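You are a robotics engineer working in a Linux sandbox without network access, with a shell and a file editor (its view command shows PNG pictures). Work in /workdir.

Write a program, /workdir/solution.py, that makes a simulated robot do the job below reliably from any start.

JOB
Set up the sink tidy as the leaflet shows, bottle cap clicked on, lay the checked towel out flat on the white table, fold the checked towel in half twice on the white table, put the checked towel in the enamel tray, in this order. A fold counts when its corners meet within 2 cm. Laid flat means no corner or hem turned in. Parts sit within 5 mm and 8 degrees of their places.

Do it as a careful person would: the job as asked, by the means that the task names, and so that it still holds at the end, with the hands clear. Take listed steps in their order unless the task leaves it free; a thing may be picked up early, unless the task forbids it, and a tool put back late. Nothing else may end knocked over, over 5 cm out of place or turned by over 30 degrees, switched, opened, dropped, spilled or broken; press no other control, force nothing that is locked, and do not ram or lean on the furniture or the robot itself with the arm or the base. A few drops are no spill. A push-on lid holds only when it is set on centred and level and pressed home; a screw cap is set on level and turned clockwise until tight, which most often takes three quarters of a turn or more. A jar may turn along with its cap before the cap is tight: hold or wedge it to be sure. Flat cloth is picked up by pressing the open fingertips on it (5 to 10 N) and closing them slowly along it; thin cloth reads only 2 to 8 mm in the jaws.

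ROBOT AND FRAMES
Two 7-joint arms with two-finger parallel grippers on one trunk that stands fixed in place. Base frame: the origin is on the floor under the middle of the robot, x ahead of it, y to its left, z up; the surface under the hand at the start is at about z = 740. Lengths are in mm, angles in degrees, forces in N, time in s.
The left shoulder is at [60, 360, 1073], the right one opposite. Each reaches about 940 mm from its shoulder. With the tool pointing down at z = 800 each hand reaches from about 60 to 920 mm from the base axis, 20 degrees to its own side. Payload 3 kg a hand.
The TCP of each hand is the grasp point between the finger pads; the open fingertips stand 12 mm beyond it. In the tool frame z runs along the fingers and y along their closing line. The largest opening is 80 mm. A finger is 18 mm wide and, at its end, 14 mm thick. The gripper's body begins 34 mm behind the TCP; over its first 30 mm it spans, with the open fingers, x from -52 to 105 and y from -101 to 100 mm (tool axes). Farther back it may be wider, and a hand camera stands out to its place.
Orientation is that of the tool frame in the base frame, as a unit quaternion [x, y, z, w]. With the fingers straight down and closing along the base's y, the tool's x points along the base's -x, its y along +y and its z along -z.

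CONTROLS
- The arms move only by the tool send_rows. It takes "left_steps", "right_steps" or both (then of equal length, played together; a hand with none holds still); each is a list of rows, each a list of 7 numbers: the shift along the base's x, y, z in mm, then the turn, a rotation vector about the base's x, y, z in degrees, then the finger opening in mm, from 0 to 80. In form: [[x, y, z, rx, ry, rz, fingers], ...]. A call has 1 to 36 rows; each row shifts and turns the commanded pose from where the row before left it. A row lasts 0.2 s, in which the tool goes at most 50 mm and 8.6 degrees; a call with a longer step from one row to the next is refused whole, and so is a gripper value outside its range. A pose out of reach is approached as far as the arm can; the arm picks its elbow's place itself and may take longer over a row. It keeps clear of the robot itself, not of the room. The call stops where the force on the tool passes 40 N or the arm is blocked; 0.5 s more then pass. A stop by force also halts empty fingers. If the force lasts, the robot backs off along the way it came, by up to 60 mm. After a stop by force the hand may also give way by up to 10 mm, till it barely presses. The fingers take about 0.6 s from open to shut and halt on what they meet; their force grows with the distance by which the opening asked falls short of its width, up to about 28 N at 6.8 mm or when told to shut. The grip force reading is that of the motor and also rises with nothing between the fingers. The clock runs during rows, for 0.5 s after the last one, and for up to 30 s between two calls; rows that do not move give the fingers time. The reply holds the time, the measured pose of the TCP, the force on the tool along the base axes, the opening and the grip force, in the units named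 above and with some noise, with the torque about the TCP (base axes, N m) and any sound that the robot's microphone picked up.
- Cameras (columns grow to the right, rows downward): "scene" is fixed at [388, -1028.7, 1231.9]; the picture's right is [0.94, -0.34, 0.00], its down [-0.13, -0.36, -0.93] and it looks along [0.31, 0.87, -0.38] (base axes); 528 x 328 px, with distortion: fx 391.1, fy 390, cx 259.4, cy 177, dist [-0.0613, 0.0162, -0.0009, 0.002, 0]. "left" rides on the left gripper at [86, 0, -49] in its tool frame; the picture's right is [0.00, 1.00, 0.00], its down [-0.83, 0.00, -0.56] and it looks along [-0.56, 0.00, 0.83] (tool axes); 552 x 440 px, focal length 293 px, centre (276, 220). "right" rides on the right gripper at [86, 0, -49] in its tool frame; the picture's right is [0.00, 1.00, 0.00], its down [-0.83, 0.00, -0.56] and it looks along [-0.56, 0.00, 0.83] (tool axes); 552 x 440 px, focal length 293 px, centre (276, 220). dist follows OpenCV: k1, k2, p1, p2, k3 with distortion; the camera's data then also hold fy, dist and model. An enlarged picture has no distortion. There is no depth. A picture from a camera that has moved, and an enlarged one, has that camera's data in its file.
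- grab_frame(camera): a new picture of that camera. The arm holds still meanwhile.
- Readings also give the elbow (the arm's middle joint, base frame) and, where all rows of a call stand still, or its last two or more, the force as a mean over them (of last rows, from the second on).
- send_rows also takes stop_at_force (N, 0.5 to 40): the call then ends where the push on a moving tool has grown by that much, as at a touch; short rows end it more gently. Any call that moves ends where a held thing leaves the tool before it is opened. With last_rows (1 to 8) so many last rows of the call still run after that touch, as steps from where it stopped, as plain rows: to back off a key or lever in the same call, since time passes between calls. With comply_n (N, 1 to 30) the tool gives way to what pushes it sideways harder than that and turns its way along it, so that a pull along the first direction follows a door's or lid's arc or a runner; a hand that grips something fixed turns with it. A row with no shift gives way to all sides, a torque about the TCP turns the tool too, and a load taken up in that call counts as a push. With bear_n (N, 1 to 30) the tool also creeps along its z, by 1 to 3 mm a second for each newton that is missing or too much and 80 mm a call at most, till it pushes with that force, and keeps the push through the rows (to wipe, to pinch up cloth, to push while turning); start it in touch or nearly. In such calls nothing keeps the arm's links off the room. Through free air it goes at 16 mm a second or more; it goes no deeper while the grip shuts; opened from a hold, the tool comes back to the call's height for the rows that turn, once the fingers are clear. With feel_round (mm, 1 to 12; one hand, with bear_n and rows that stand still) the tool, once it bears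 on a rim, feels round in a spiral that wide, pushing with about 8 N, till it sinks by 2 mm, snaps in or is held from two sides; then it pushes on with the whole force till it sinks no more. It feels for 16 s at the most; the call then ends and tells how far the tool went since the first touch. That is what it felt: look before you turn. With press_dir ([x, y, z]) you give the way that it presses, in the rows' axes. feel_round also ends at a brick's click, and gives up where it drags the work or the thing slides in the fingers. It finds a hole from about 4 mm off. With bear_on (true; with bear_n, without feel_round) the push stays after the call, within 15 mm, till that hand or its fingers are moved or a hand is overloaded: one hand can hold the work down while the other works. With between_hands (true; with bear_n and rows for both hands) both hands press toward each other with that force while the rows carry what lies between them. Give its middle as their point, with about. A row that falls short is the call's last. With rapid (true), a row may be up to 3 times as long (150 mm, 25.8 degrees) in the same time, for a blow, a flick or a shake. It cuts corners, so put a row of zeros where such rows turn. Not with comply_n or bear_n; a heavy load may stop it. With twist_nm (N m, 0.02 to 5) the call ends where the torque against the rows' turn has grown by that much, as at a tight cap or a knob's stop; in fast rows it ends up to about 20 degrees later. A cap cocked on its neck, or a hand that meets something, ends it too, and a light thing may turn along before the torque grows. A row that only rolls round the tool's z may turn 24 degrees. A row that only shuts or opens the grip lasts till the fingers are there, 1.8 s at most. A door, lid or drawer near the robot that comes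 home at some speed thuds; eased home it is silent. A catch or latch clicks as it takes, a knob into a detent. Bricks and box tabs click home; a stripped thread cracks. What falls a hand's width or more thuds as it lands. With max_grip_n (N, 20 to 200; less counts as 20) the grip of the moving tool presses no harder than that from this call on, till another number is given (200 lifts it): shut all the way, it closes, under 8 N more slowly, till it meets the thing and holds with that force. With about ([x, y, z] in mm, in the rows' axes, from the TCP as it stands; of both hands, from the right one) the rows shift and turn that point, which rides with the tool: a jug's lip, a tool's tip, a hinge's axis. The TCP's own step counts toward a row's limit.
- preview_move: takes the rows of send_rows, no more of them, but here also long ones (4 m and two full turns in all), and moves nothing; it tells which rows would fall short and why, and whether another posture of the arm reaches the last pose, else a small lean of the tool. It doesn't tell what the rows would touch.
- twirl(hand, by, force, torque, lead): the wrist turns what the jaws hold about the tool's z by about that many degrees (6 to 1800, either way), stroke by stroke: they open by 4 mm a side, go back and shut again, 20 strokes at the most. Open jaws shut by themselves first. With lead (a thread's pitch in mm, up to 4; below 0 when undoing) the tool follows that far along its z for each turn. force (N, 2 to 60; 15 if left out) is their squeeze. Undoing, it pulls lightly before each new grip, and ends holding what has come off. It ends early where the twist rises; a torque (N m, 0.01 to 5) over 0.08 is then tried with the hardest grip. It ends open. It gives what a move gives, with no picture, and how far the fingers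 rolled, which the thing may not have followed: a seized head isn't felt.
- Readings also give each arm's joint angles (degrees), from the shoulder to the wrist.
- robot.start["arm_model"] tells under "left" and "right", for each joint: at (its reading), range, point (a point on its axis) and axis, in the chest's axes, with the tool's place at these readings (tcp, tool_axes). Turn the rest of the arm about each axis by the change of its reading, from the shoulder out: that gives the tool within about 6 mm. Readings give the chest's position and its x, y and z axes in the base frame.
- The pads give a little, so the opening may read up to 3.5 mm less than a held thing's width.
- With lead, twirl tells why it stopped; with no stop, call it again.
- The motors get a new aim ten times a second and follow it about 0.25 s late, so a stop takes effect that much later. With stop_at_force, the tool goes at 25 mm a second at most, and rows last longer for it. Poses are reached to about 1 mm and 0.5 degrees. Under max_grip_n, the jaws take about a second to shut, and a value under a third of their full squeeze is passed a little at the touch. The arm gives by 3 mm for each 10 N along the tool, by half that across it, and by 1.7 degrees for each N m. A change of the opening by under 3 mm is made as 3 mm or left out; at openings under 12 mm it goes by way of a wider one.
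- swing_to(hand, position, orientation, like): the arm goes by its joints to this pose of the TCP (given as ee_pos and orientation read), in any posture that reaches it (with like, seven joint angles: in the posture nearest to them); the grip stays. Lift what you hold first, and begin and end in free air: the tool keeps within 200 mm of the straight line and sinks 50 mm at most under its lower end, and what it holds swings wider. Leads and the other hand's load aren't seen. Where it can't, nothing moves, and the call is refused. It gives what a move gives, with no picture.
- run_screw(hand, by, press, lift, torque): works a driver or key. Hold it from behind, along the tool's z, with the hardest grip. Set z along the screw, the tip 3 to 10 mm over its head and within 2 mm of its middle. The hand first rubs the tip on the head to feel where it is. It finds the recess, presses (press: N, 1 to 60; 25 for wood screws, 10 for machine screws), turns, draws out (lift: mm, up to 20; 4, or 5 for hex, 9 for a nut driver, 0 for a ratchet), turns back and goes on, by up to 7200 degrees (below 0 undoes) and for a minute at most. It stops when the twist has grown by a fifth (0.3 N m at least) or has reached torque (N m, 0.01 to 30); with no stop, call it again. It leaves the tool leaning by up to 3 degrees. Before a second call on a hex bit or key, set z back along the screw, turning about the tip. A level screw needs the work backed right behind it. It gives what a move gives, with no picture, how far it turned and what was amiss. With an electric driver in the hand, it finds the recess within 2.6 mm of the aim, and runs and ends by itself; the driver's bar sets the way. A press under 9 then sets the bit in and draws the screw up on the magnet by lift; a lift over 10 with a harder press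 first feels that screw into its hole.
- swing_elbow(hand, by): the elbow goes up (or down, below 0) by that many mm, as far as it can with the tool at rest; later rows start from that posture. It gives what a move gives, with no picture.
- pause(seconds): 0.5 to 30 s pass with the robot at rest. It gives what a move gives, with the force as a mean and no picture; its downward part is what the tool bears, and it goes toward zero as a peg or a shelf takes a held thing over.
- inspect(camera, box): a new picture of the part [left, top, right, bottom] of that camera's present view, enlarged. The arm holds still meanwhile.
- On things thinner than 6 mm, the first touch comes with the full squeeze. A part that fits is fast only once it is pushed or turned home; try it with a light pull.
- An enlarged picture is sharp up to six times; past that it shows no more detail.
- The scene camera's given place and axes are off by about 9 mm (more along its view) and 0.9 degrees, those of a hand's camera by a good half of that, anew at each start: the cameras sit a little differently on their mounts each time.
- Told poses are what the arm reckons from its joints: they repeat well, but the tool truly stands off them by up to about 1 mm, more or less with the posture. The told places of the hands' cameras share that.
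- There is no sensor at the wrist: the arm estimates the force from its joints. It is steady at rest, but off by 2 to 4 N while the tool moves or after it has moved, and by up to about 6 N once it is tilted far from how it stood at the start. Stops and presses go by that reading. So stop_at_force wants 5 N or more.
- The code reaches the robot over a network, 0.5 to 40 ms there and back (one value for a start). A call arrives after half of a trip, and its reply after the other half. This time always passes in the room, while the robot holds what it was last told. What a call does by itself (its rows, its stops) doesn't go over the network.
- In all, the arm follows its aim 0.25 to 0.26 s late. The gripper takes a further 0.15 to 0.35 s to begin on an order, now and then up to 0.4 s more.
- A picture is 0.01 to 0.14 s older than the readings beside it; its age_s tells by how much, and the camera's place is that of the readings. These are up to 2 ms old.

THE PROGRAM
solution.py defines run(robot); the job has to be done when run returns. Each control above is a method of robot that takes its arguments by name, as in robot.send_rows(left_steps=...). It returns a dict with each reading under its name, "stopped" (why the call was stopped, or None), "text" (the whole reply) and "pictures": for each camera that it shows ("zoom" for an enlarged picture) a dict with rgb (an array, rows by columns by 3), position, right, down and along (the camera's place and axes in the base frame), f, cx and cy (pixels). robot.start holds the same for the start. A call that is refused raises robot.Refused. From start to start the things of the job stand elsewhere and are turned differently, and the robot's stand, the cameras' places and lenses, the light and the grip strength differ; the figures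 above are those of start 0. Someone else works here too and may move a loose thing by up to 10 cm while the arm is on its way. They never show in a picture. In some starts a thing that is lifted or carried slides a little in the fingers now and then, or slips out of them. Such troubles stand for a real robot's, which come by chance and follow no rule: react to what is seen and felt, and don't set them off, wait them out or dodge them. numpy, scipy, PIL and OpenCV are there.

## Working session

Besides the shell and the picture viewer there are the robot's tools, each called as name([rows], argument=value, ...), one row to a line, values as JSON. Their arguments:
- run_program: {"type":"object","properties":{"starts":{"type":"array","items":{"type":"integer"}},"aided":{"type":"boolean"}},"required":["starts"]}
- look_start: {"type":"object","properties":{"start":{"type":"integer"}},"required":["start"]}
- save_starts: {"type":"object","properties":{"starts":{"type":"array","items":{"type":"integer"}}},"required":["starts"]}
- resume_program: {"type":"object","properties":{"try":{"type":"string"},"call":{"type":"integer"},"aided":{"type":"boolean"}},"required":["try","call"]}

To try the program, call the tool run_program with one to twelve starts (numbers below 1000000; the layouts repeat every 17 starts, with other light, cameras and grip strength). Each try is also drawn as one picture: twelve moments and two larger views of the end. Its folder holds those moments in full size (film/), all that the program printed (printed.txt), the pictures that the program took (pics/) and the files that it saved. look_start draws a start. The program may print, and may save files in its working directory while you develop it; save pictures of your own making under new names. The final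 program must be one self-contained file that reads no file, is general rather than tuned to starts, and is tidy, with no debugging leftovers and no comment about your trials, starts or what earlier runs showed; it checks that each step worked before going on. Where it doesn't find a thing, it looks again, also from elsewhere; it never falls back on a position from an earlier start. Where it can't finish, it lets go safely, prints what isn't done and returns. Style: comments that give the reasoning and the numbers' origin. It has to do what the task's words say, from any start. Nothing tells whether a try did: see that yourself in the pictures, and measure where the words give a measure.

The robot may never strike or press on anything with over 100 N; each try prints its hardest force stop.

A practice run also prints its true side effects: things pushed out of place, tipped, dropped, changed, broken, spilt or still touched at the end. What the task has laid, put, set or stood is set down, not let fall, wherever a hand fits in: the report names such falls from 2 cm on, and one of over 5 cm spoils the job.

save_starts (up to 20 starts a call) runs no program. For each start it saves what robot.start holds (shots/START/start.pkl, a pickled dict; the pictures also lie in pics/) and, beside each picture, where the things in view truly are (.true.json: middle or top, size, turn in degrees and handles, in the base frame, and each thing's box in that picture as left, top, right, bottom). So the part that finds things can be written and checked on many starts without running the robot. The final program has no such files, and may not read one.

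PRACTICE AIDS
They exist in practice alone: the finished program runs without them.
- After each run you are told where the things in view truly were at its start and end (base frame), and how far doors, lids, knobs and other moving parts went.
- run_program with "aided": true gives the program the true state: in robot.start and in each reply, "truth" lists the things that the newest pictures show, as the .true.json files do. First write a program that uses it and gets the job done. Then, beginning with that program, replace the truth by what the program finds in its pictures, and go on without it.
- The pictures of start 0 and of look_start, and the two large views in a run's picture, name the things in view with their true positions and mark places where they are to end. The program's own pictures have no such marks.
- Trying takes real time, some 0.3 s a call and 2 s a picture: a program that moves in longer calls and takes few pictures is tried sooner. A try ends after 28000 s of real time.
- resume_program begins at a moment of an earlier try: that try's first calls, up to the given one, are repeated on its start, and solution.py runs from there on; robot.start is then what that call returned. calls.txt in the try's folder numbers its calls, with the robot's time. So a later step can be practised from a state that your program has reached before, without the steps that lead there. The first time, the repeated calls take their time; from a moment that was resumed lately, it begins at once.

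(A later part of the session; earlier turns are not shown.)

```bash
cd /workdir; cat src/c3_find.py src/d_plan.py
```

```text
def rings(*sizes):
    """Points on level rings, each given by radius and height."""
    return np.vstack([np.c_[radius * circle(10), np.full(10, height)] for radius, height in sizes])


def printed(*spots):
    """Points on the leaflet, each given by its distance to the right and its height."""
    return np.array([(right, LEAFLET_LEAN * up, up) for right, up in spots])


def around(length, width, height):
    return np.vstack([grid([-length / 2, length / 2], width * np.array([-0.3, 0, 0.3]), [height]),
                      grid(length * np.array([-0.35, -0.12, 0.12, 0.35]), [-width / 2, width / 2], [height])])


# Where a thing shows a colour (weight above 0) and where, beside it, that colour has ended (below 0).
MARKS = {
    'tidy': [('wood', 1, np.vstack([around(144, 100, 32), grid([0], [-20, 10], [32])])), ('wood', -1, around(182, 136, 20))],
    'tray': [('blue', 1, around(205, 290, 15)), ('blue', -1, around(262, 346, 15))],
    'sponge': [('yellow', 0.75, grid([-34, -12, 12, 34], [-4], [35, 55])), ('green', 0.25, grid([-30, 0, 30], [9], [55])),
               ('yellow', -1, around(108, 44, 45))],
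    'cup': [('steel', 0.6, rings((26, 66))), ('steel', 0.4, rings((20, 40), (20, 54))),
            ('steel', -0.8, rings((44, 30), (42, 66)))],
    'brush': [('wood', 1, rings((12, 30), (3, 60), (8, 88))), ('wood', -1, rings((36, 30), (32, 85)))],
    'bottle': [('green', 1, rings((16, 15), (18, 82), (5, 108))), ('green', -1, rings((42, 25), (40, 80)))],
    'cap': [('black', 1, rings((9, 8), (2, 20))), ('black', -1, rings((25, 10)))],
    'leaflet': [('wood', 0.5, printed((110, 40), (150, 38), (190, 38), (112, 82), (188, 82), (150, 65), (15, 60), (50, 50),
                                      (78, 50), (-150, 170), (-175, 175), (-120, 175))),
                ('green', 0.35, printed((-137, 78), (-137, 50), (-50, 22), (65, 78), (186, 55))),
                ('black', 0.15, printed((-50, 63), (-14, 115))),
                ('white', 0.5, printed((150, 22), (150, 100), (100, 40), (40, 25), (-95, 75), (-10, 70), (-175, 100))),
                ('white', -0.5, printed((110, 60), (190, 75), (60, 45), (-137, 75), (-50, 63), (65, 78)))]}
# The pitch and roll at which a part can come to rest when it has fallen; the cap also rests on its spout.
FALLEN = {'sponge': [(0, 90), (0, -90), (90, 0)], 'cup': [(0, 90)], 'brush': [(0, 94)], 'bottle': [(0, 90)],
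          'cap': [(0, 90), (0, 132)]}


def hull_of(name):
    """Points on a thing's surface, in its own frame."""
    if name in PROFILES:
        return rings(*PROFILES[name])
    length, width, top = BLOCKS[name]
    return grid(np.linspace(-length, length, 5) / 2, [-width / 2, width / 2], [0, top])


def middle_of(name):
    return np.array([0, 0, 0 if name == 'leaflet' else hull_of(name)[:, 2].max() / 2])


def resting(name, spots, turn):
    """The places of a thing that rests on the table, turned so, with its middle over each of the spots."""
    axes = axes_of(np.r_[0, 0, 0, turn])
    foot = TABLE if name == 'leaflet' else TABLE - (hull_of(name) @ axes[2]).min()
    return np.c_[spots - (axes @ middle_of(name))[:2], np.tile(np.r_[foot, turn], (len(spots), 1))]


def likeness(name, places, views):
    """How well the views show the thing's colours, for places that are all turned alike: 1 at best, 0 for none."""
    score = 0
    for colour, weight, marks in MARKS[name]:
        points = places[:, None, :3] + marks @ axes_of(places[0]).T
        shown, found = 0.2, 0
        for view in views:
            pixels = view.project(points)
            free = sample(view.free, pixels)
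            shown, found = shown + free.mean(axis=1), found + (free * sample(view.colour(colour), pixels)).mean(axis=1)
        score = score + weight * found / shown
    return score


def search(name, views, spots, turns, count=4):
    """The likeliest places of a thing that differ from each other, with their likeness, the best first."""
    places = np.array([resting(name, spots, turn) for turn in turns])
    scores = np.array([likeness(name, alike, views) for alike in places])
    found = []
    for _ in range(count):
        turn, spot = np.unravel_index(scores.argmax(), scores.shape)
        found.append((places[turn, spot], scores[turn, spot]))
        alike = np.abs(wrap(turns - turns[turn])).max(axis=1) < 35
        scores[np.ix_(alike, np.linalg.norm(spots - spots[spot], axis=1) < 25)] = -np.inf
    return found


def plan_grid(low, high, step):
    return grid(*[np.arange(a, b + 1, step) for a, b in zip(low, high)], [0])[:, :2]


def table_edge(views, axis, across, along):
    """Where, of the values across on that axis, the dark floor gives way to the white table; None if nowhere."""
    plan = np.meshgrid(across, along, indexing='ij')
    points = np.dstack([plan[axis], plan[1 - axis], np.full(plan[0].shape, TABLE)])
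    steps, shown = 0, 8
    for view in views:
        pixels = view.project(points)
        white, free = sample(view.colour('white'), pixels), sample(view.free, pixels) > 0.99
        both = free[4:] & free[:-4]
        steps, shown = steps + ((white[4:] - white[:-4]) * both).sum(axis=1), shown + both.sum(axis=1)
    steps = ndimage.gaussian_filter1d(steps / shown, 1)
    log('    edge', across[2 + steps.argmax()], round(float(steps.max()), 2))  #D
    return across[2 + steps.argmax()] if steps.max() > 0.08 else None


def label_yaw(place, views, others):
    """The yaw of the bottle, whose label covers 124 degrees about its own -y; None if neither end of it was seen."""
    angles = np.arange(0, 360, 2)
    normals = np.c_[heading(angles).T, np.zeros(len(angles))]
    votes = np.zeros(len(angles))
    for view in views:
        for height in (41, 55, 69):
            points = place[:3] + 26.5 * normals + [0, 0, height]
            toward = view.eye - points
            distance = np.linalg.norm(toward, axis=1)
            facing = np.maximum((toward * normals).sum(axis=1) / distance - 0.15, 0) * 200 / distance
            green = sample(view.colour('green'), view.project(points)[None])[0]
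            votes += (0.5 - green) * facing * view.shows(points, {name: (at, 2) for name, at in others.items()})
    scores = ndimage.uniform_filter1d(votes, 63, mode='wrap') * 63
    best = scores.argmax()
    beside = np.abs(wrap(angles - angles[best])) > 7
    log('   label', angles[best] + 90, round(scores[best] - scores[beside].max(), 2))  #D
    return angles[best] + 90.0 if scores[best] - scores[beside].max() > 2 else None


def locate(name, views, others, low, high, fallen=False):
    """The place of a thing whose middle lies between low and high, or None. The colours name a few places, and the
    edges decide between them."""
    spots = plan_grid(low, high, {'tidy': 10, 'tray': 16, 'sponge': 6}.get(name, 7 if fallen else 4))
    for other, place in others.items():
        spots = spots[distance_to(other, place, np.c_[spots, np.full(len(spots), TABLE + 5)]) > 8]
    rests = [(0, 0)] + (FALLEN[name] if fallen else [])
    turns = np.array([(yaw, *rest) for rest in rests
                      for yaw in (range(0, 360, 15) if name in BLOCKS or any(rest) else [0])], float)
    best, merit = None, 1.0
    for place, like in search(name, views, spots, turns, 6 if fallen else 4) if len(spots) else []:
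        if like > 0.25:
            place, met = fit(name, place, views, others, loose(name, place))
            like = likeness(name, place[None], views)[0]
            log('   ', name, place.round().tolist(), round(float(like), 2), round(met, 2))  #D
            if met > 0.5 and like + met > merit:
                best, merit = place, like + met
    return best


def loose(name, place):
    """The components of a resting thing's place that its outline tells."""
    return (0, 1, 3) if name in BLOCKS or place[4:].any() else (0, 1)


def locate_leaflet(views, front):
    """It stands at the back of the table, roughly facing the robot. Two rounds, the second finer."""
    place = np.array([front + 470, -250, TABLE, -90, 0, 0.0])
    for span, step, turn in (((140, 300), 10, 30), ((12, 12), 3, 6)):
        turns = np.array([(place[3] + yaw, 0, 0) for yaw in np.linspace(-turn, turn, 13)])
        place, like = search('leaflet', views, plan_grid(place[:2] - span, place[:2] + span, step), turns, 1)[0]
    log('    leaflet', place.round().tolist(), round(float(like), 2))  #D
    return place if like > 0.45 else None
def hand_points(opening):
    """Points on the lower side of the fingers, the body, the camera and the wrist, in the tool frame."""
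    half = opening / 2
    return np.vstack([
        grid([-9, 0, 9], [-half - 14, -half, half, half + 14], [12]),
        grid([-10, 10], [-half - 26, half + 26], [-14]),
        grid(np.linspace(-42, 36, 7), np.linspace(-101, 101, 17), [-34]),
        grid([-52, 36], np.linspace(-104, 104, 9), [-64, -110]),
        grid(np.linspace(48, 105, 6), [-20, 0, 20], [-34, -64]),
        *[np.c_[62 * circle(12), np.full(12, z)] for z in (-150, -200, -250)]])


def in_tool(at, points):
    return attitude(at).inv().apply(points - at[:3])


def clearance(poses, points, things):
    """The least distance of tool-frame points from the things, for each of the poses."""
    poses = np.atleast_2d(poses)
    turned = (Rotation.from_euler('ZYX', poses[:, 3:], degrees=True) * FINGERS_DOWN).as_matrix()
    placed = points @ turned.transpose(0, 2, 1) + poses[:, None, :3]
    return np.min([distance_to(name, place, placed).min(axis=1) for name, place in things.items()]
                  + [np.full(len(poses), np.inf)], axis=0)


def in_reach(hand, at, spare=0):
    """The elbow must be neither stretched nor folded up, and the last joint off its stops."""
    return 250 < np.linalg.norm(wrist_of(hand, at)) < 698 - spare and abs(at[3] - middle_yaw(hand, at)) < 160


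def leaned(hand, at):
    """The pose, with the fingers tipped toward or away from the shoulder as far as reaching it takes."""
    turn = heading(bearing(at[:2] - SHOULDER[hand]) - at[3])
    for lean in sorted(range(-40, 41, 4), key=abs):
        tipped = at + np.r_[0, 0, 0, 0, -lean * turn[0], lean * turn[1]]
        if in_reach(hand, tipped):
            return tipped
    return at


def viewpoint(hand, target, distance, yaw, pitches, things):
    """A pose whose camera has the target in the middle of the part of its picture that is above the fingers."""
    sight = CAMERA_AT + distance * CAMERA_AXES @ unit(np.array([0, -0.22, 1]))
    for pitch in pitches:
        at = pose((0, 0), 0, yaw, pitch)
        at[:3] = target - attitude(at).apply(sight)
        if in_reach(hand, at, 20) and clearance(at, hand_points(80), things)[0] > 18:
            return at
    return None


def overlook(hand, corners, yaw):
    """The pose in reach whose camera is nearest to the corners and has them all in its picture, above the fingers."""
    def merit(at):
        seen = (in_tool(at, corners) - CAMERA_AT) @ CAMERA_AXES
        across, down = 293 * seen[:, :2].T / seen[:, 2]
        spare = np.min([276 - np.abs(across), 220 + down, 70 - down])  # pixels; the fingers begin 70 below the centre
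        return 10 * min(spare, 18) - np.linalg.norm(seen, axis=1).max()

    poses = (pose((x, corners[:, 1].mean()), z, yaw, pitch) for x in range(400, 780, 30)
             for z in range(960, 1260, 30) for pitch in range(-2, 35, 6))
    return max((at for at in poses if in_reach(hand, at, 20)), key=merit)
```

```bash
cd /workdir; cat src/e_room.py src/f_tidy.py
```

```text
PARTS = ('sponge', 'cup', 'brush', 'bottle', 'cap')
# For the left and the right hand: high enough to clear the leaflet, and together they show the whole table.
SURVEY = [(pose((480, 380), 1150, 0, 16), pose((470, -340), 1150, 0, 16)),
          (pose((660, 300), 1130, 0, 12), pose((690, -260), 1130, 0, 12)),
          (pose((560, 560), 1130, -70, 14), pose((680, -450), 1130, 30, 12)),
          (pose((560, 200), 1130, -160, 16), pose((520, -300), 1140, 160, 14))]


class Room:
    """What is known of the table and the things on it, and ways that keep clear of them."""

    def __init__(self, robot):
        self.rig = Rig(robot)
        self.mount = {hand: np.zeros(6) for hand in HANDS}
        self.things = {}
        self.front = self.right = None  # x of the table's front edge, y of its right one
        self.towel = None  # its middle
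        self.park = {'left': pose((440, 620), 1020, -45), 'right': pose((480, -380), 1060, 45)}

    def others(self, *names):
        return {name: place for name, place in self.things.items() if name not in names}

    def look(self, hand, tag=''):
        picture = self.rig.call('grab_frame', camera=hand)['pictures'][hand]
        keep(self.rig, picture, tag)  #D
        return View(picture, self.rig.width(hand), self.mount[hand])

    def way(self, hand, goal):
        """The corners of the lowest way to the goal that clears the things: up, across and down."""
        start = self.rig.aim[hand]
        points = hand_points(max(self.rig.grip[hand], 40))
        for level in max(min(start[2], goal[2]), 830) + np.arange(0, 300, 15):
            ends = [at if at[2] >= level else leaned(hand, at_height(at, level)) for at in (start, goal)]
            if clearance(np.linspace(*ends, 14)[1:-1], points, self.things).min() > 20:
                break
        return [*ends, goal]

    def travel(self, goals):
        """Takes empty hands to their goals. Where the arms hinder each other or the joints wind up, each goes alone."""
        rig = self.rig
        ways = {hand: self.way(hand, goal) for hand, goal in goals.items()}
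        if rig.move(*[{hand: ways[hand][k] for hand in goals} for k in range(3)]):
            for hand, goal in [*goals.items()] * 2:
                rig.unwind(hand)
                if np.abs(rig.aim[hand] - goal).max() > 3 and rig.move(*[{hand: at} for at in self.way(hand, goal)]):
                    if min(rig.aim[hand][2], goal[2]) > 1000:  # a swing may sag by 50 mm
                        rig.swing(hand, goal)
        for hand in goals:
            if rig.aim[hand][2] > 850:
                rig.unwind(hand)
        return all(np.abs(rig.aim[hand] - goal).max() < 12 for hand, goal in goals.items())

    def orbit(self, hand, target, distance, count, pitches=(0, 15, -12, 30, 42), tag='orbit'):
        """Yields views of the target from so many sides."""
        yaws = middle_yaw(hand, target) + np.arange(-135, 136, 15)
        poses = [viewpoint(hand, target, distance, yaw, pitches, self.things) for yaw in yaws]
        poses = [at for at in poses if at is not None]
        if poses and abs(poses[-1][3] - self.rig.aim[hand][3]) < abs(poses[0][3] - self.rig.aim[hand][3]):
            poses.reverse()
        self.rig.grip[hand] = 80.0
        for k in np.unique(np.linspace(0, len(poses) - 1, count).round()) if poses else []:
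            self.travel({hand: poses[int(k)]})
            yield self.look(hand, tag)

    def far_views(self, shift=0):
        views = {hand: [] for hand in HANDS}
        self.rig.grip.update(left=80.0, right=80.0)
        for poses in SURVEY:
            self.travel({hand: at + np.r_[-shift, shift, np.zeros(4)] for hand, at in zip(HANDS, poses)})
            for hand in HANDS:
                views[hand].append(self.look(hand, 'survey'))
        return views

    def area(self, name):
        """The corners of the part of the table where the thing can be."""
        if name == 'tray':
            return np.array([[self.front + 80, 100], [self.front + 620, 900]])
        return np.array([[self.front + 12, self.right + 12], [self.things['leaflet'][0] + 50, 100]])

    def find_table(self, views):
        self.front = table_edge(views, 0, np.arange(150, 600, 1.5), np.arange(-480, -100, 20))
        if self.front is None:
            return False
        self.right = table_edge(views, 1, np.arange(-800, -400, 1.5), self.front + np.arange(20, 400, 20))
        leaflet = locate_leaflet(views, self.front)
        self.things = {} if leaflet is None else {'leaflet': leaflet}
        return self.right is not None and leaflet is not None

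    def calibrate(self, hand, name, far, distance):
        """Finds a big thing and circles it. Seen from all sides, near and far, its edges tell both where it is and
        how the camera really sits. The near views are added to the far ones."""
        turns = np.array([(yaw, 0.0, 0.0) for yaw in range(0, 180, 10)])
        place, like = search(name, far, plan_grid(*self.area(name), 10), turns, 1)[0]
        near = list(self.orbit(hand, place[:3] + [0, 0, 30], distance, 4, tag=name + '_orbit')) if like > 0.4 else []
        if len(near) < 3:
            return False
        fits = []
        for turn in (0, 180):  # the colours do not tell the tidy's front from its back
            mount = self.mount[hand].copy()
            for view in near:
                view.correct(mount)
            fits.append((*fit(name, place + [0, 0, 0, turn, 0, 0], near, {}, (0, 1, 3), (16, 9, 4, 2.5, 2), mount), mount))
        place, _, mount = max(fits, key=lambda result: result[1])
        far += near
        for view in far:
            view.correct(mount)
        place, met = fit(name, place, far, self.others(name), (0, 1, 3), (9, 4, 2.5, 2, 2), mount)
        log('   calibrated', name, round(float(like), 2), [round(f[1], 2) for f in fits], round(met, 2), mount.round(1))  #D
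        if met > 0.72:
            self.things[name], self.mount[hand] = place, mount
        return met > 0.72

    def survey(self):
        for shift in (0, 35, -35):
            views = self.far_views(shift)
            if (self.find_table(views['right']) and self.calibrate('right', 'tidy', views['right'], 240)
                    and self.calibrate('left', 'tray', views['left'], 350)):
                break
        else:
            raise GiveUp('the table, the leaflet, the tidy or the tray is not to be seen')
        self.front = table_edge(views['right'], 0, self.front + np.arange(-30, 30), np.arange(-480, -100, 20)) or self.front
        cloth = max((Cloth(view) for view in views['left'][:len(SURVEY)]), key=lambda cloth: cloth.area)
        self.towel = cloth.middle if cloth.area else np.array([self.front + 250, 50])
        order = ('bottle', 'sponge', 'brush', 'cap', 'cup')  # the plainest first, for each rules its place out
        for name in order:
            place = locate(name, views['right'], self.things, *self.area(name))
            if place is not None:
                self.things[name] = place
        for name in order:
            if name not in self.things:
                self.find(name, self.area(name).mean(axis=0))
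        errors(self)  #D

    def find(self, name, near):
        """Looks for a thing that has been moved or has fallen: first around a point, then all over the table, and
        at last from close by."""
        hand = 'left' if name == 'tray' else 'right'
        self.things.pop(name, None)
        low, high = self.area(name)
        views = list(self.orbit(hand, np.r_[near, TABLE], 400, 3, tag='find'))
        place = locate(name, views, self.things, np.maximum(low, near - 220), np.minimum(high, near + 220), True)
        if place is None:
            place = locate(name, self.far_views(20)[hand], self.things, low, high, True)
        if place is None:
            raise GiveUp(f'the {name} is not to be found')
        if name in PARTS:
            middle = to_base(place, middle_of(name))
            views = list(self.orbit(hand, middle, 230, 3, tag='close'))
            closer = locate(name, views, self.things, middle[:2] - 21, middle[:2] + 21, True)
            place = place if closer is None else closer
        self.things[name] = place
        errors(self, name)  #D

    def confirm(self, name, views):
        """Whether the views show the thing within a few mm of where it was thought; its place is refined."""
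        before = self.things[name]
        place, met = fit(name, before, views, self.others(name), loose(name, before), (12, 5, 2.5, 2))
        like = likeness(name, place[None], views)[0]
        log('   confirm', name, (place - before)[[0, 1, 3]].round(1).tolist(), round(met, 2), round(float(like), 2))  #D
        if met < 0.5 or np.linalg.norm(place[:2] - before[:2]) > 12:
            return False
        self.things[name] = place
        return True
# From the leaflet, in its order: where each part's foot belongs in the tidy's frame, turned like the tidy. That puts
# the sponge's green side outward and the bottle's label to the front.
SEATS = {'sponge': (*SLOT, 6), 'cup': (*HOLES[0], 6), 'brush': (*HOLES[0], 10), 'bottle': (*HOLES[1], 6),
         'cap': (*HOLES[1], 106)}
DEPTHS = {'sponge': 26, 'cup': 26, 'brush': 62, 'bottle': 26, 'cap': 14}  # how far each goes in, or on
GRIP_HEIGHTS = {'sponge': 54, 'cup': 62, 'brush': 90, 'bottle': 112, 'cap': 16}  # near the top, to clear the others
OPENINGS = {'sponge': (45, 15, 36), 'cup': (76, 0, 64), 'brush': (56, 0, 44), 'bottle': (48, 0, 40),
            'cap': (54, 0, 44)}  # to come, to hold, to let go


def grip_pose(name, place, grip):
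    """A grip is a shift along the part's length, the hand's yaw from the part's, and the hand's pitch and roll."""
    along, turn, pitch, roll = grip
    xy = place[:2] + along * heading(place[3])
    return pose(xy, place[2] + GRIP_HEIGHTS[name], wrap(place[3] + turn, middle_yaw('right', xy)), pitch, roll)


class Assembly:
    """The right hand sets up the sink tidy."""

    def __init__(self, room):
        self.room, self.rig = room, room.rig

    def seat(self, name):
        tidy = self.room.things['tidy']
        place = np.r_[to_base(tidy, np.array(SEATS[name], float)), tidy[3:]]
        return np.r_[self.room.things['bottle'][:2], place[2:]] if name == 'cap' else place

    def merits(self, name, place, grips, opening):
        """Grips are good that clear the other things and are in easy reach, there and well above."""
        poses = np.array([grip_pose(name, place, grip) for grip in grips])
        clear = np.minimum(clearance(poses, hand_points(opening), self.room.others(name)), 16)
        reached = [in_reach('right', at) and in_reach('right', at + 130 * UP) for at in poses]
        twist = poses[:, 3] - middle_yaw('right', place)
        return np.where(reached, clear, -999) - np.abs(twist + 30) / 60 - np.maximum(np.abs(twist) - 145, 0) / 3

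    def plan(self, name):
        """The grips on the part where it stands and at its seat. A round part may be turned on the way, and a sponge
        that is taken askew turns to lie along the pads."""
        flat = name == 'sponge'
        turns = [side + off for side in (0, 180) for off in range(-20, 21, 10)] if flat else range(0, 360, 10)
        grips = np.array([(along, turn, pitch, roll) for along in ((0, -22, 22) if flat else (0,)) for turn in turns
                          for pitch in (0, 12, -12, 22, 32) for roll in (range(-18, 19, 9) if flat else (0,))], float)
        along, turn, pitch, roll = grips.T
        askew = np.abs(wrap(turn, 0, 180)) * flat
        here = self.merits(name, self.room.things[name], grips, OPENINGS[name][0]) - askew / 5 - np.abs(roll) / 4
        there = self.merits(name, self.seat(name), grips, OPENINGS[name][2]) - 99 * (askew + np.abs(roll))
        leeway = {'sponge': 20, 'bottle': 0}.get(name, 180)
        alike = (along[:, None] == along) & (pitch[:, None] == pitch) & (np.abs(wrap(turn[:, None] - turn)) <= leeway)
        merit = np.minimum.outer(here, there) + 0.2 * np.maximum.outer(here, there) - np.abs(pitch) / 5 - np.abs(along) / 8
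        first, last = np.unravel_index(np.where(alike, merit, -np.inf).argmax(), merit.shape)
        log('  plan', name, grips[first], grips[last], round(here[first], 1), round(there[last], 1))  #D
        if min(here[first], there[last]) < -25:
            raise GiveUp(f'there is no room to take the {name}')
        return grips[first], grips[last]

    def read_label(self):
        """Goes round the bottle until an end of its label has been seen well."""
        room, views = self.room, []
        for view in room.orbit('right', room.things['bottle'][:3] + [0, 0, 50], 210, 4, (-12, 0, 15, 30, 42), 'label'):
            views.append(view)
            if not room.confirm('bottle', views):
                return False
            yaw = label_yaw(room.things['bottle'], views, room.others('bottle'))
            if yaw is not None:
                room.things['bottle'][3] = yaw
                return True
        return False

    def carry(self, name, load, goal):
        """Takes the held part, given as points in the tool frame, to the goal, no higher than the things on the way
        demand. Tells whether it arrived."""
        rig = self.rig
        points = np.vstack([hand_points(rig.width('right')), load])
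        things = {**self.room.others(name), 'table': TABLE_TOP + 10 * UP}
        for _ in range(3):
            start = rig.aim['right']
            count = 3 + int(max(np.linalg.norm((goal - start)[:2]) / 28, np.abs(goal - start)[3:].sum() / 8))
            way = np.linspace(at_height(start, min(start[2], goal[2])), at_height(goal, min(start[2], goal[2])), count)
            for at in way:
                while at[2] < 1100 and clearance(at, points, things)[0] < 9:
                    at[2] += 5
            heights = ndimage.maximum_filter1d(np.maximum(way[:, 2], np.r_[start[2], np.zeros(count - 2), goal[2]]), 3)
            way[:, 2] = np.minimum(np.maximum.accumulate(heights), np.maximum.accumulate(heights[::-1])[::-1])
            stopped = rig.move(*[{'right': at, 'step': 30} for at in (*way, goal)])
            if not stopped or rig.width('right') < 8:
                break
        say(rig, 'carried', ['right'])  #D
        return not stopped and rig.width('right') > 8

    def held_place(self, name, view, expected):
        """Where the view shows the part in the fingers, in which it may have slid; None if it is not there."""
        shape = 'squeezed sponge' if name == 'sponge' else name
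        place, met = fit(shape, expected, [view], self.room.others(name), (0, 1, 2), (20, 9, 4, 2.5, 2))
        like = likeness(name, expected[None], [view])[0]
        log('   held', (place - expected)[:3].round(1).tolist(), round(met, 2), round(float(like), 2), 'true', (W[name] - expected)[:3].round(1).tolist() if name in W else '', TRUTH.get(NAMES[name], {}).get('tilt'))  #D
        if name == 'sponge' and like < 0.3:
            return None
        # A single view is good to about 3 mm, which is worse than the grip itself unless the part has slid.
        return place if met > 0.6 and np.linalg.norm((place - expected)[:3]) > 4.5 else expected

    def lower(self, goal):
        """Goes down to a little below the goal, or till the part touches; gives the height that is then left."""
        self.rig.go('right', goal - 3 * UP, 4, stop_at_force=8)
        return self.rig.measured('right')[2] - goal[2]

    def insert(self, name, goal):
        """Lowers the part into its seat. The holes leave about 1.3 mm of play, so it may have to feel for them."""
        rig = self.rig
        left = self.lower(goal)
        log('   lowered', round(left, 1))  #D
        if left > 0.6 * DEPTHS[name]:
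            rig.call('send_rows', right_steps=[[0.0] * 6 + [rig.grip['right']]] * 4, bear_n=8, feel_round=4,
                     press_dir=[0, 0, -1])
            rig.aim['right'] = np.r_[rig.measured('right')[:3], goal[3:]]
            log('   felt', (rig.aim['right'] - goal)[:3].round(1))  #D
            left = self.lower(at_height(rig.aim['right'], goal[2]))
            log('   lowered', round(left, 1))  #D
        if left > 0.6 * DEPTHS[name]:
            return False
        if name == 'cap':
            rig.shift(['right'], (0, 0, -14), 1.5, stop_at_force=28)
            say(rig, f'pressed {goal[2]:.1f}', ['right'])  #D
        return True

    def let_go(self, opening):
        self.rig.jaws(['right'], opening)
        at = self.rig.aim['right']
        self.rig.move({'right': at + 30 * UP, 'step': 15}, {'right': leaned('right', at_height(at, 945))})

    def put(self, name):
        """One attempt to bring a standing part to its seat; tells whether it went in."""
        room, rig = self.room, self.rig
        if name == 'bottle' and not self.read_label():
            return False
        first, last = self.plan(name)
        wide, hold, narrow = OPENINGS[name]
        if name == 'sponge': hold = V['hold']  #D
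        rig.grip['right'] = float(wide)
        if not (room.travel({'right': grip_pose(name, room.things[name], first) + 70 * UP})
                and room.confirm(name, [room.look('right', name + '_hover')])):
            return False
        errors(room, name)  #D
        pick = grip_pose(name, room.things[name], first)
        if rig.move({'right': pick + 45 * UP, 'step': 25}, {'right': pick + 20 * UP, 'step': 25}, {'right': pick, 'step': 10}):
            return False
        rig.jaws(['right'], hold)
        if name == 'sponge':  # the jaws overshoot on it, and it springs back slowly
            rig.call('pause', seconds=0.5)
        say(rig, name + ' gripped', ['right'])  #D
        seat, above = self.seat(name), (DEPTHS[name] + 16) * UP
        goal = grip_pose(name, seat, last)
        load = in_tool(goal, to_base(seat, hull_of(name)))
        if rig.width('right') > 8 and self.carry(name, load, goal + above):
            view = room.look('right', name + '_over')
            held = self.held_place(name, view, seat + above)
            if held is not None:
                slid = np.r_[(held - seat - above)[:3], 0, 0, 0]
                slid[:2] += V['off'] * heading(goal[3] + V['way'])  #D
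                tidy = room.things['tidy']
                place, met = fit('tidy', tidy, [view], {**room.others('tidy'), name: held}, (0, 1, 3))
                log('   tidy', (place - tidy)[[0, 1, 3]].round(1), round(met, 2))  #D
                if met > 0.5 and np.linalg.norm((place - tidy)[:2]) < 6:
                    rig.go('right', goal + above - slid, 10)
                    if self.insert(name, goal - slid):
                        room.things[name] = seat + np.r_[(rig.measured('right') - goal + slid)[:2], np.zeros(4)]
                        self.let_go(narrow)
                        return True
                # The seat is not as it was seen, so the part goes back while the tidy is looked at anew.
                if self.carry(name, load, pick + 16 * UP):
                    self.lower(pick)
                    self.let_go(wide)
                    room.find('tidy', tidy[:2])
                    return False
        room.things[name] = np.r_[rig.aim['right'][:2], TABLE, 0, 0, 0]
        self.let_go(wide)
        return False

    def is_seated(self, name):
        room, seat = self.room, self.seat(name)
        place, met = fit(name, room.things[name], [room.look('right', name + '_done')], room.others(name), loose(name, seat))
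        log('   SEATED', name, (place - seat)[[0, 1, 3]].round(1).tolist(), round(met, 2), seated(self.rig, name))  #D
        return met > 0.35 and np.linalg.norm((place - seat)[:2]) < (20 if name == 'sponge' else 5)

    def build(self):
        room = self.room
        for name in SEATS:
            for _ in range(6):
                if room.things[name][4:].any():
                    self.stand_up(name)
                elif self.put(name) and self.is_seated(name):
                    break
                room.find(name, room.things[name][:2])
            else:
                raise GiveUp(f'the {name} is not in its place')

    def stand_up(self, name):
        raise GiveUp('fallen')
```

```bash
cd /workdir; cat src/c4_cloth.py src/g_towel.py
```

```text
class Cloth:
    """The towel's outline on the table, as a map with one cell for each mm."""
    ORIGIN, SHAPE = np.array([150, -450]), (900, 1250)

    def __init__(self, view, height=2):
        cells = np.dstack([*(np.indices(self.SHAPE) + self.ORIGIN[:, None, None]), np.full(self.SHAPE, TABLE + height)])
        pixels = view.project(cells)
        self.seen = sample(view.free, pixels) > 0.99
        redness = sample(view.colour('red'), pixels) * self.seen
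        # Glare pales the red, so the checks are told from the stripes by the deepest red around them.
        red = (redness > np.maximum(0.05, 0.5 * cv2.dilate(redness, np.ones((41, 41), np.uint8)).clip(0, 0.4)))
        red = cv2.morphologyEx(red.astype(np.uint8), cv2.MORPH_OPEN, np.ones((3, 3), np.uint8))
        # The pale stripes between the red checks are 12 mm wide.
        whole = cv2.morphologyEx(red | (redness > 0.12), cv2.MORPH_CLOSE, np.ones((19, 19), np.uint8))
        outlines = cv2.findContours(whole, cv2.RETR_EXTERNAL, cv2.CHAIN_APPROX_NONE)[0]
        self.mask = np.zeros(self.SHAPE, np.uint8)
        self.area = 0
        if outlines:
            outline = max(outlines, key=cv2.contourArea)
            cv2.fillPoly(self.mask, [outline], 1)
            self.area = int(self.mask.sum())
            self.outline = (outline[:, 0, ::-1] + self.ORIGIN).astype(float)
            self.middle = np.array(ndimage.center_of_mass(self.mask)) + self.ORIGIN
            count, _, stats, centres = cv2.connectedComponentsWithStats(red & self.mask)
            self.checks = count - 1
            self.squares = centres[(stats[:, 4] > 640) & (stats[:, 4] < 1050), ::-1] + self.ORIGIN
            self.whole = self.seen[cv2.dilate(self.mask, np.ones((7, 7), np.uint8)) > 0].all()
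            self.turn = wrap(-cv2.minAreaRect(outline)[2], 0, 90)
            self.ahead, self.left = heading(self.turn), heading(self.turn + 90)
            self.size = np.ptp(self.outline @ np.c_[self.ahead, self.left], axis=0)

    def corner(self, ahead, left):
        """The corner on the far (1) or near (-1), and the left (1) or right (-1) side."""
        return self.outline[np.argmax(self.outline @ (ahead * self.ahead + left * self.left))]

    def side_from(self, corner, roughly):
        """The direction of the side that runs from a corner roughly that way."""
        away = self.outline - corner
        ring = away[np.abs(np.linalg.norm(away, axis=1) - 65) < 2]
        return unit(ring[np.argmax(ring @ roughly)]) if len(ring) else roughly

    def covers(self, points):
        cells = np.clip(np.round(points - self.ORIGIN).astype(int), 0, np.subtract(self.SHAPE, 1))
        return self.mask[cells[..., 0], cells[..., 1]] > 0

    def edge(self, near, outward):
        """How far the cloth reaches beyond a point near its edge (below 0: it ends before the point)."""
        steps = np.arange(-70, 70)
        on = self.covers(near + np.outer(steps, outward))
        return steps[on][-1] if on.any() else steps[0]

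    def spot_along(self, near, outward, opening, inset=10):
        """Where fingers that close along the edge stand with both tips on the cloth."""
        along = np.array([-outward[1], outward[0]])
        reach = min(self.edge(near + side * (opening / 2 + 2) * along, outward) for side in (-1, 0, 1))
        return near + (reach - inset) * outward
SIDES = (('left', 1), ('right', -1))
TOWEL_DEPTH, TOWEL_WIDTH = 354, 515


class Slip(GiveUp):
    """The cloth was not caught, or left the fingers."""


def pair(middle, z, half, turn, step):
    """A leg that puts the hands on either side of a point, with their cameras outward."""
    out = half * heading(turn)
    return {'left': leaned('left', pose(middle + out, z, turn - 180)),
            'right': leaned('right', pose(middle - out, z, turn)), 'step': step}


def stacked(layers):
    """The height of the TCP at which the fingertips first touch so many layers of the cloth."""
    return TABLE + 12.6 + 1.1 * layers


class Towel:
    """The work on the towel. It is spread with its long sides along the table's front edge, about a line y."""

    def __init__(self, room):
        self.room, self.rig = room, room.rig
        self.near = room.front + 25
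        self.hem = max(room.front + 40, 380)  # after the first fold; nearer than 380 the arms meet
        self.line = self.clear_line()
        self.cloth = None

    def clear_line(self):
        """The rightmost line at which the hands, at the towel's right end, stay clear of the tidy and the leaflet."""
        for line in range(80, 400, 10):
            poses = [leaned('right', pose((x, line - 245), 765, 90)) for x in self.near + np.linspace(30, 335, 13)]
            poses += [pose((self.hem + 84, line - 255), 762, 90, -15), pose((self.hem + 84, line - 215), 770, 0)]
            if clearance(poses, hand_points(60), self.room.others('tray')).min() > 20:
                break
        return line

    def overview(self, middle, size=(TOWEL_DEPTH, TOWEL_WIDTH), layers=1, tag=''):
        """Looks at the towel from above, and again at a wider field if a part of it was out of the picture."""
        self.rig.grip.update(left=80.0, right=80.0)
        low, high = middle - np.divide(size, 2), middle + np.divide(size, 2)
        for _ in range(3):
            goal = overlook('left', grid(*zip(low, high), [TABLE]), -180)
            self.room.travel({'right': self.room.park['right'], 'left': goal})
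            self.cloth = Cloth(self.room.look('left', tag), 2 * layers)
            report(self, tag)  #D
            if not self.cloth.area:
                low, high = low - 60, high + 60
            elif self.cloth.whole:
                break
            else:
                low, high = self.cloth.outline.min(axis=0) - 35, self.cloth.outline.max(axis=0) + 35
        if not self.cloth.area:
            raise GiveUp('the towel is not to be seen')
        return self.cloth

    def hover(self, spots, opening, **waiting):
        self.rig.grip.update({hand: float(opening) for hand in spots})
        goals = {hand: leaned(hand, at_height(at, 880)) for hand, at in spots.items()}
        if not self.room.travel({**self.room.park, **waiting, **goals}):
            log('   HOVER missed')  #D

    def bear(self, spots, force, layers=1):
        """Lowers the fingertips onto the cloth and presses. The arm gives 1 mm for each 3.3 N and stands within 1 mm
        of where it is told, so the force reading, which is no better, only decides on the last 2 mm."""
        rig = self.rig
        above = lambda z, step: {**{hand: at_height(at, z) for hand, at in spots.items()}, 'step': step}
        rig.move(above(815, 45), above(785, 15), above(stacked(layers) + 12, 8))
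        zero = {hand: rig.force(hand)[2] for hand in spots}
        first = stacked(layers) - force / 3.3 + 0.6
        if rig.move(above(stacked(layers) + 2, 5), above(first, 2)):
            rig.move(above(first + 1, 2))
        felt = [[round(float(rig.force(h)[2] - zero[h]), 1) for h in spots]]  #D
        for _ in range(3):
            weak = [hand for hand in spots if rig.force(hand)[2] - zero[hand] < 0.75 * force]
            if weak:
                rig.shift(weak, (0, 0, -1.1))
                felt.append([round(float(rig.force(h)[2] - zero[h]), 1) for h in spots])  #D
        log('   bear', force, felt, [round(float(rig.aim[h][2]), 1) for h in spots])  #D

    def rise(self, hands, first=(0, 0, 0)):
        rig = self.rig
        rig.move(rig.shifted(hands, first, 8), rig.shifted(hands, np.add(first, (0, 0, 30)), 15),
                 rig.shifted(hands, np.add(first, (0, 0, 130))))

    def holds(self, hands):
        return all(self.rig.width(hand) > 0.9 for hand in hands)

    def carry(self, *legs, **options):
        if self.rig.move(*legs, **options) or not self.holds([hand for hand in HANDS if hand in legs[0]]):
            raise Slip('the towel left the fingers')

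    def pinch(self, spots, opening, force):
        """Both hands pinch up an edge. One that comes up empty tries again a little farther in."""
        rig = self.rig
        self.hover(spots, opening)
        for attempt in range(3):
            self.bear(spots, force + 2 * attempt)
            rig.jaws(list(spots), 0, max_grip_n=20)
            rig.shift(list(spots), (0, 0, 20), 10, max_grip_n=200)
            log('   held', [rig.width(h) for h in HANDS])  #D
            spots = {hand: at + np.r_[5 * unit(self.cloth.middle - at[:2]), 0, 0, 0, 0]
                     for hand, at in spots.items() if not self.holds([hand])}
            if not spots:
                return
            rig.jaws(list(spots), opening)
        raise Slip('the towel could not be pinched up')

    def drag(self, strokes, force=4.5):
        """Shut fingertips press on the cloth and slide it; strokes gives each hand's start, way and best yaw."""
        starts, ends = {}, {}
        for hand, (start, way, yaw) in strokes.items():
            def merit(turn):
                poses = np.array([leaned(hand, pose(xy, stacked(0), yaw + turn)) for xy in (start, start + way)])
                clear = clearance(poses, hand_points(0), self.room.things).min()
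                return min(clear, 15) - abs(turn) / 30 - 99 * sum(not in_reach(hand, at) for at in poses)

            yaw += max(range(-90, 91, 15), key=merit)
            poses = [leaned(hand, pose(xy, stacked(0), yaw)) for xy in (start, start + way)]
            lean = max(poses, key=lambda at: np.abs(at[4:]).sum())  # a lean that changed would change the push
            starts[hand], ends[hand] = (np.r_[at[:4], lean[4:]] for at in poses)
        self.hover(starts, 0)
        self.bear(starts, force)
        self.rig.move({**{hand: at_height(ends[hand], self.rig.aim[hand][2]) for hand in starts}, 'step': 12})
        self.rise(list(starts))

    def corner_spots(self, back=26):
        """Pinches on the short sides, so far back from the far corners, that close along those sides."""
        spots = {}
        for hand, side in SIDES:
            corner = self.cloth.corner(1, side)
            along = self.cloth.side_from(corner, -self.cloth.ahead)
            yaw = wrap(bearing(along) + side * 90, -side * 90)
            spots[hand] = pose(self.cloth.spot_along(corner + back * along, -heading(yaw), 40), stacked(0), yaw)
        return spots

    def draw_near(self):
        """Pulls the towel along its pleats until upright fingers reach its far corners, clear of the things."""
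        cloth, spots = self.cloth, self.corner_spots()

        def fits(way):
            moved = {hand: at - np.r_[way * cloth.ahead, 0, 0, 0, 0] for hand, at in spots.items()}
            return (all(in_reach(hand, at + np.r_[6, np.zeros(5)]) for hand, at in moved.items())
                    and clearance(list(moved.values()), hand_points(40), self.room.things).min() > 12)

        way = next((way for way in range(0, 200, 10) if fits(way)), 200)
        if not way:
            return
        way += 10
        hem = (cloth.corner(-1, 1) + cloth.corner(-1, -1)) / 2
        spot = hem + max(60, self.room.front + 25 + way - hem[0]) * cloth.ahead
        at = lambda xy, z, step: {'right': leaned('right', pose(xy, z, cloth.turn)), 'step': step}
        self.hover({'right': at(spot, 760, 0)['right']}, 70)
        self.rig.move(at(spot, 810, 45), at(spot, 761, 13))
        self.rig.jaws(['right'], 0, max_grip_n=20)
        self.rig.move(at(spot - way * cloth.ahead, 766, 15))
        self.rig.jaws(['right'], 60, max_grip_n=200)
        self.rise(['right'])
        self.overview(cloth.middle - way * cloth.ahead, cloth.size + 50, tag='nearer')

    def draw_out(self):
        """Pulls the far left corner sideways out of the pleats, so that a pinch there takes one layer only."""
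        cloth = self.cloth
        corner = cloth.corner(1, 1)
        if np.linalg.norm(corner - cloth.corner(1, -1)) < 280:
            way = 95 * heading(max(cloth.turn, 0) + 98)
            self.drag({'left': (corner - 12 * cloth.ahead - 6 * cloth.left, way, cloth.turn - 90)}, 5)
            self.overview(cloth.middle + way / 2, cloth.size + [50, 140], tag='drawn')

    def spread(self):
        """Lifts the towel by its far corners, pulls it taut, and draws it up over the table's front edge."""
        rig = self.rig
        spots = self.corner_spots()
        self.pinch(spots, 40, 7)
        half = max(170, np.linalg.norm(spots['left'][:2] - spots['right'][:2]) / 2 - 10)
        both = lambda x, z, step: pair(np.array([x, self.line]), z, half, 90, step)
        self.carry(rig.shifted(HANDS, (-20, 0, 50), 20), both(560, 1120, 30))
        half = max(210, half - 10)
        self.carry(both(560, 1120, 12), stop_at_force=10)
        pulls = []
        while half < 244 and not (pulls and pulls[-1] > min(pulls) + 2.2):
            half = min(half + 6, 244)
            self.carry(both(560, 1120, 6))
            pulls.append((rig.force('right')[1] - rig.force('left')[1]) / 2)
        log('   stretch', half, np.round(pulls, 1).tolist())  #D
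        half -= 3
        edge, end = self.room.front - 15, self.near + TOWEL_DEPTH - 21
        # The far hem hangs from the fingers; they come down backward, so that it trails and is not turned under.
        self.carry(both(edge, 1110, 25), both(edge, 1030, 20), both(end - 100, 835, 22), both(end + 5, 808, 15),
                   both(end - 20, 769, 8))
        rig.jaws(HANDS, 70, max_grip_n=20)
        self.rise(HANDS)
        self.overview(np.array([self.near + 190, self.line]), (390, 540), tag='spread')

    def smooth(self):
        """Slides the towel toward the robot until its near hem hangs over the edge, and back. What is turned under
        clings to the table and rolls out behind."""
        cloth = self.cloth
        way = min(cloth.corner(-1, side)[0] for _, side in SIDES) - self.room.front + 60
        self.drag({hand: (cloth.spot_along(cloth.corner(-1, side) + 85 * cloth.ahead, side * cloth.left, 20, 16),
                          -way * cloth.ahead + 5 * side * cloth.left, -side * 90) for hand, side in SIDES})
        cloth = self.overview(cloth.middle - [way - 30, 0], (330, 540), tag='hung')
        far = self.near + TOWEL_DEPTH
        self.drag({hand: (cloth.corner(1, side) - 13 * cloth.ahead - 14 * side * cloth.left,
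                          np.array([far - cloth.corner(1, side)[0], 8 * side]), 0) for hand, side in SIDES})
        self.overview(np.array([self.near + TOWEL_DEPTH / 2, cloth.middle[1]]), tag='smooth')

    def lies_flat(self):
        """A corner or hem that stays turned in shortens a side by 30 mm or more; a wrinkle hides whole checks."""
        cloth = self.cloth
        corners = np.array([cloth.corner(*signs) for signs in ((-1, -1), (1, -1), (1, 1), (-1, 1))])
        sides = np.linalg.norm(corners - np.roll(corners, -1, axis=0), axis=1)
        log('   flat?', sides.round().tolist(), len(cloth.squares), cloth.area)  #D
        return (np.abs(sides + 4 - [TOWEL_DEPTH, TOWEL_WIDTH] * 2).max() < 9 and len(cloth.squares) >= 88
                and cloth.area > 0.95 * TOWEL_DEPTH * TOWEL_WIDTH)

    def lay_flat(self):
        for _ in range(2):
            self.draw_near()
            self.draw_out()
            self.spread()
            for _ in range(2):
                self.smooth()
                if self.lies_flat():
                    return
        raise GiveUp('the towel does not lie flat')

    def fold_first(self):
        """Lifted by the middles of its short sides, the towel hangs in two equal halves. It is wiped over the table's
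        front edge, which presses them together, and laid down with the fold on the far side."""
        cloth, rig = self.cloth, self.rig
        ends = {hand: (cloth.corner(1, side) + cloth.corner(-1, side)) / 2 for hand, side in SIDES}
        across = unit(ends['left'] - ends['right'])
        ends = {hand: cloth.spot_along(ends[hand], side * across, 50) for hand, side in SIDES}
        middle, turn = (ends['left'] + ends['right']) / 2, bearing(across)
        half = np.linalg.norm(ends['left'] - middle)
        self.pinch({hand: pair(middle, stacked(0), half, turn, 0)[hand] for hand in HANDS}, 50, 9)
        both = lambda x, z, step: pair(np.array([x, self.line]), z, half, 90, step)
        front = self.room.front
        self.carry(pair(middle, 830, half, turn, 15), pair(middle, 950, half, turn, 20), both(front - 25, 950, 20))
        self.carry(both(front - 25, 880, 15), both(front + 80, 850, 15), both(self.hem + 115, 790, 15),
                   both(self.hem + 155, 768, 8), both(self.hem + 155, 763, 4))
        rig.jaws(HANDS, 24)
        self.rise(HANDS, (18, 0, 4))
        self.overview(np.array([self.hem + 88, self.line]), (200, 530), 2, tag='fold1')

    def strip(self):
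        """Of the folded towel: the middle of its right end, the directions away and to the left, and its length."""
        cloth = self.cloth
        hems = [cloth.corner(-1, side) for side in (-1, 1)]
        left = unit(hems[1] - hems[0])
        ahead = np.array([left[1], -left[0]])
        ends = [hem + 84 * ahead for hem in hems]
        ends = [end + cloth.edge(end, side * left) * side * left for end, side in zip(ends, (-1, 1))]
        return ends[0], ahead, left, (ends[1] - ends[0]) @ left

    def fold_second(self):
        """The left hand carries the strip's left end over to the right one. The inner finger pins both layers while
        the outer one gathers them. How much that takes in varies, so the strip is first drawn taut: what its right
        end then lags behind the hand is slack that the pinch has missed."""
        rig, room = self.rig, self.room
        start, ahead, left, length = self.strip()
        log('   strip', start, round(bearing(ahead), 1), length)  #D
        flap, draw, lane = 50, 36, -8

        def at(s, z, step, aside=lane):
            return {'left': leaned('left', pose(start + s * left + aside * ahead, z, bearing(ahead))), 'step': step}

        def right_end():
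            cloth = Cloth(room.look('right', 'end'), 4)
            return np.array([np.mean([cloth.edge(start + 15 * left + a * ahead, -left) for a in (-50, -25, 0, 25, 50)]),
                             np.mean([cloth.edge(start + s * left - 88 * ahead, -ahead) for s in (55, 65, 75)])])

        spot = {'left': at(length - flap / 2 + 4, stacked(0), 0)['left'] - np.r_[np.zeros(5), 2]}
        watch = viewpoint('right', np.r_[start + 30 * left, TABLE], 330, bearing(left), (0, 12, -12), room.things)
        self.hover(spot, flap + 8, right=watch)
        before = right_end()
        self.bear(spot, 10)
        rig.jaws_one_sided('left', 0, -left, 6)
        w = [rig.width('left')]; T(self, 'shut')  #D
        first = length - flap + draw
        self.carry(at(length - flap + 4, 766, 7), at(first, 766, 8))
        moved, aside = before - right_end()
        w.append(rig.width('left'))  #D
        room.travel({'right': room.park['right']})
        last = moved + flap - (draw - moved) + V['more']
        # The fold rolls along under a hand that is this high; lower, it drags the strip, higher, it leaves slack.
        top = V['plateau']
        way = [(first - 4, 0.3 * top, 15), (first - 0.2 * top, 0.7 * top, 20), (first - 0.6 * top, top, 24),
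               (last + 150, top, 24), (last + 20, 32, 20), (last, 16, 10)]
        self.carry(*[at(s, 752 + up, step, lane + (aside + V['aside']) * (first - s) / (first - last)) for s, up, step in way])
        T(self, 'placed'); w.append(rig.width('left'))  #D
        rig.jaws_one_sided('left', 30, left, 10)
        rig.shift(['left'], (0, 0, 130), 30)
        T(self, 'opened'); rel(self, f"\nh{top} {w} slack {draw - moved:.0f} aside {aside:.0f} opened")  #D
        start = start + moved * left + aside * ahead
        self.stroke(start, ahead, left)
        self.overview(start + 128 * left, (230, 320), 4, tag='fold2')
        return start, ahead, left

    def stroke(self, start, ahead, left):
        """The gathered end may be left lying backward. While the left hand pins the fold, the right one brushes it
        over with fingers just above the cloth, and then wipes toward the corners."""
        rig = self.rig

        def over(s, aside, z, step):  # tipped outward, the hands can come within 138 mm of each other
            return {'right': pose(start + s * left + aside * ahead, z, bearing(left), -15 * np.clip(s / 100, 0, 1)),
                    'step': step}

        pin = {'left': pose(start + 232 * left, stacked(0), bearing(left) - 180, -15)}
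        self.hover({**pin, 'right': over(20, 0, 0, 0)['right']}, 70)
        self.bear(pin, 10, 4)
        for first, last, z in ((0, 0, 760), (20, 35, 760), (-20, -35, 760), (5, -35, 757.5)):
            rig.move(over(100, first, 795, 30), over(100, first, 766, 15), over(100, first, z, 5),
                     over(0, last, z, 10), over(-8, last, 800, 15))
            T(self, 'stroked', 'right'); rel(self, '')  #D
        self.rise(HANDS)

    def slide_tray(self, *places):
        """The left hand takes the tray by the middle of its leading long rim and draws it through the places, that
        rim a little raised so that it cannot catch in the gap between the tables."""
        rig, tray = self.rig, self.room.things['tray']
        side = 0 if (places[-1] - tray)[:2] @ heading(tray[3]) > 0 else 180
        halfway = (tray + places[-1]) / 2
        turn = wrap(halfway[3] + 90, middle_yaw('left', halfway), 180) - halfway[3]

        def grip(place, z, step):
            return {'left': leaned('left', pose(place[:2] + 116 * heading(place[3] + side), z, place[3] + turn)),
                    'step': step}

        self.hover({'left': grip(tray, 767, 0)['left']}, 24)
        rig.move(grip(tray, 800, 45), grip(tray, 767, 17))
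        rig.jaws(['left'], 0, max_grip_n=200)
        log('   rim', rig.width('left'))  #D
        rig.move(grip(tray, 772, 5), *[grip(place, 772, 22) for place in places], grip(places[-1], 767, 5))
        rig.jaws(['left'], 24)
        rig.shift(['left'], (0, 0, 130))
        self.room.things['tray'] = places[-1].copy()
        tray_truth(self)  #D

    def make_room(self):
        tray = self.room.things['tray']
        right = to_base(tray, grid([-116, 116], [-158, 158], [0]))[:, 1].min()
        if right < self.line + 290:
            self.slide_tray(tray + np.r_[0, self.line + 295 - right, 0, 0, 0, 0])

    def load(self, start, ahead, left):
        """Lifted high, the layers would fan apart. So the tray is brought alongside, and the towel is taken by its
        last fold and drawn in low over the rim."""
        rig, cloth = self.rig, self.cloth
        length = 250 + cloth.edge(start + 250 * left, left)
        beside = lambda gap: np.r_[start + (length + gap + 158) * left, TABLE, bearing(ahead), 0, 0]
        self.slide_tray(beside(90), beside(V['gap']))
        tray = self.room.things['tray']
        at = lambda xy, z, step: {'left': leaned('left', pose(xy, z, bearing(ahead))), 'step': step}
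        inner, opening = V['tube']
        hold = start + (length - inner) * left
        spot = {'left': at(hold + opening / 2 * left, stacked(0), 0)['left'] - np.r_[np.zeros(5), 2]}
        self.hover(spot, opening)
        self.bear(spot, 8, 2)
        rig.jaws_one_sided('left', 0, -left, 6)
        T(self, 'tube')  #D
        end = tray[:2] + (length / 2 - inner + 20) * left
        self.carry(at(hold + 5 * left, 790, 10), at(hold + 25 * left, V['high'], 10), at(end - 60 * left, V['high'], 16),
                   at(end, 776, 10))
        T(self, 'dragged')  #D
        rig.jaws(['left'], 30)
        self.rise(['left'], (*(12 * left), 4))
        self.overview(tray[:2], (270, 360), 5, tag='loaded')
```

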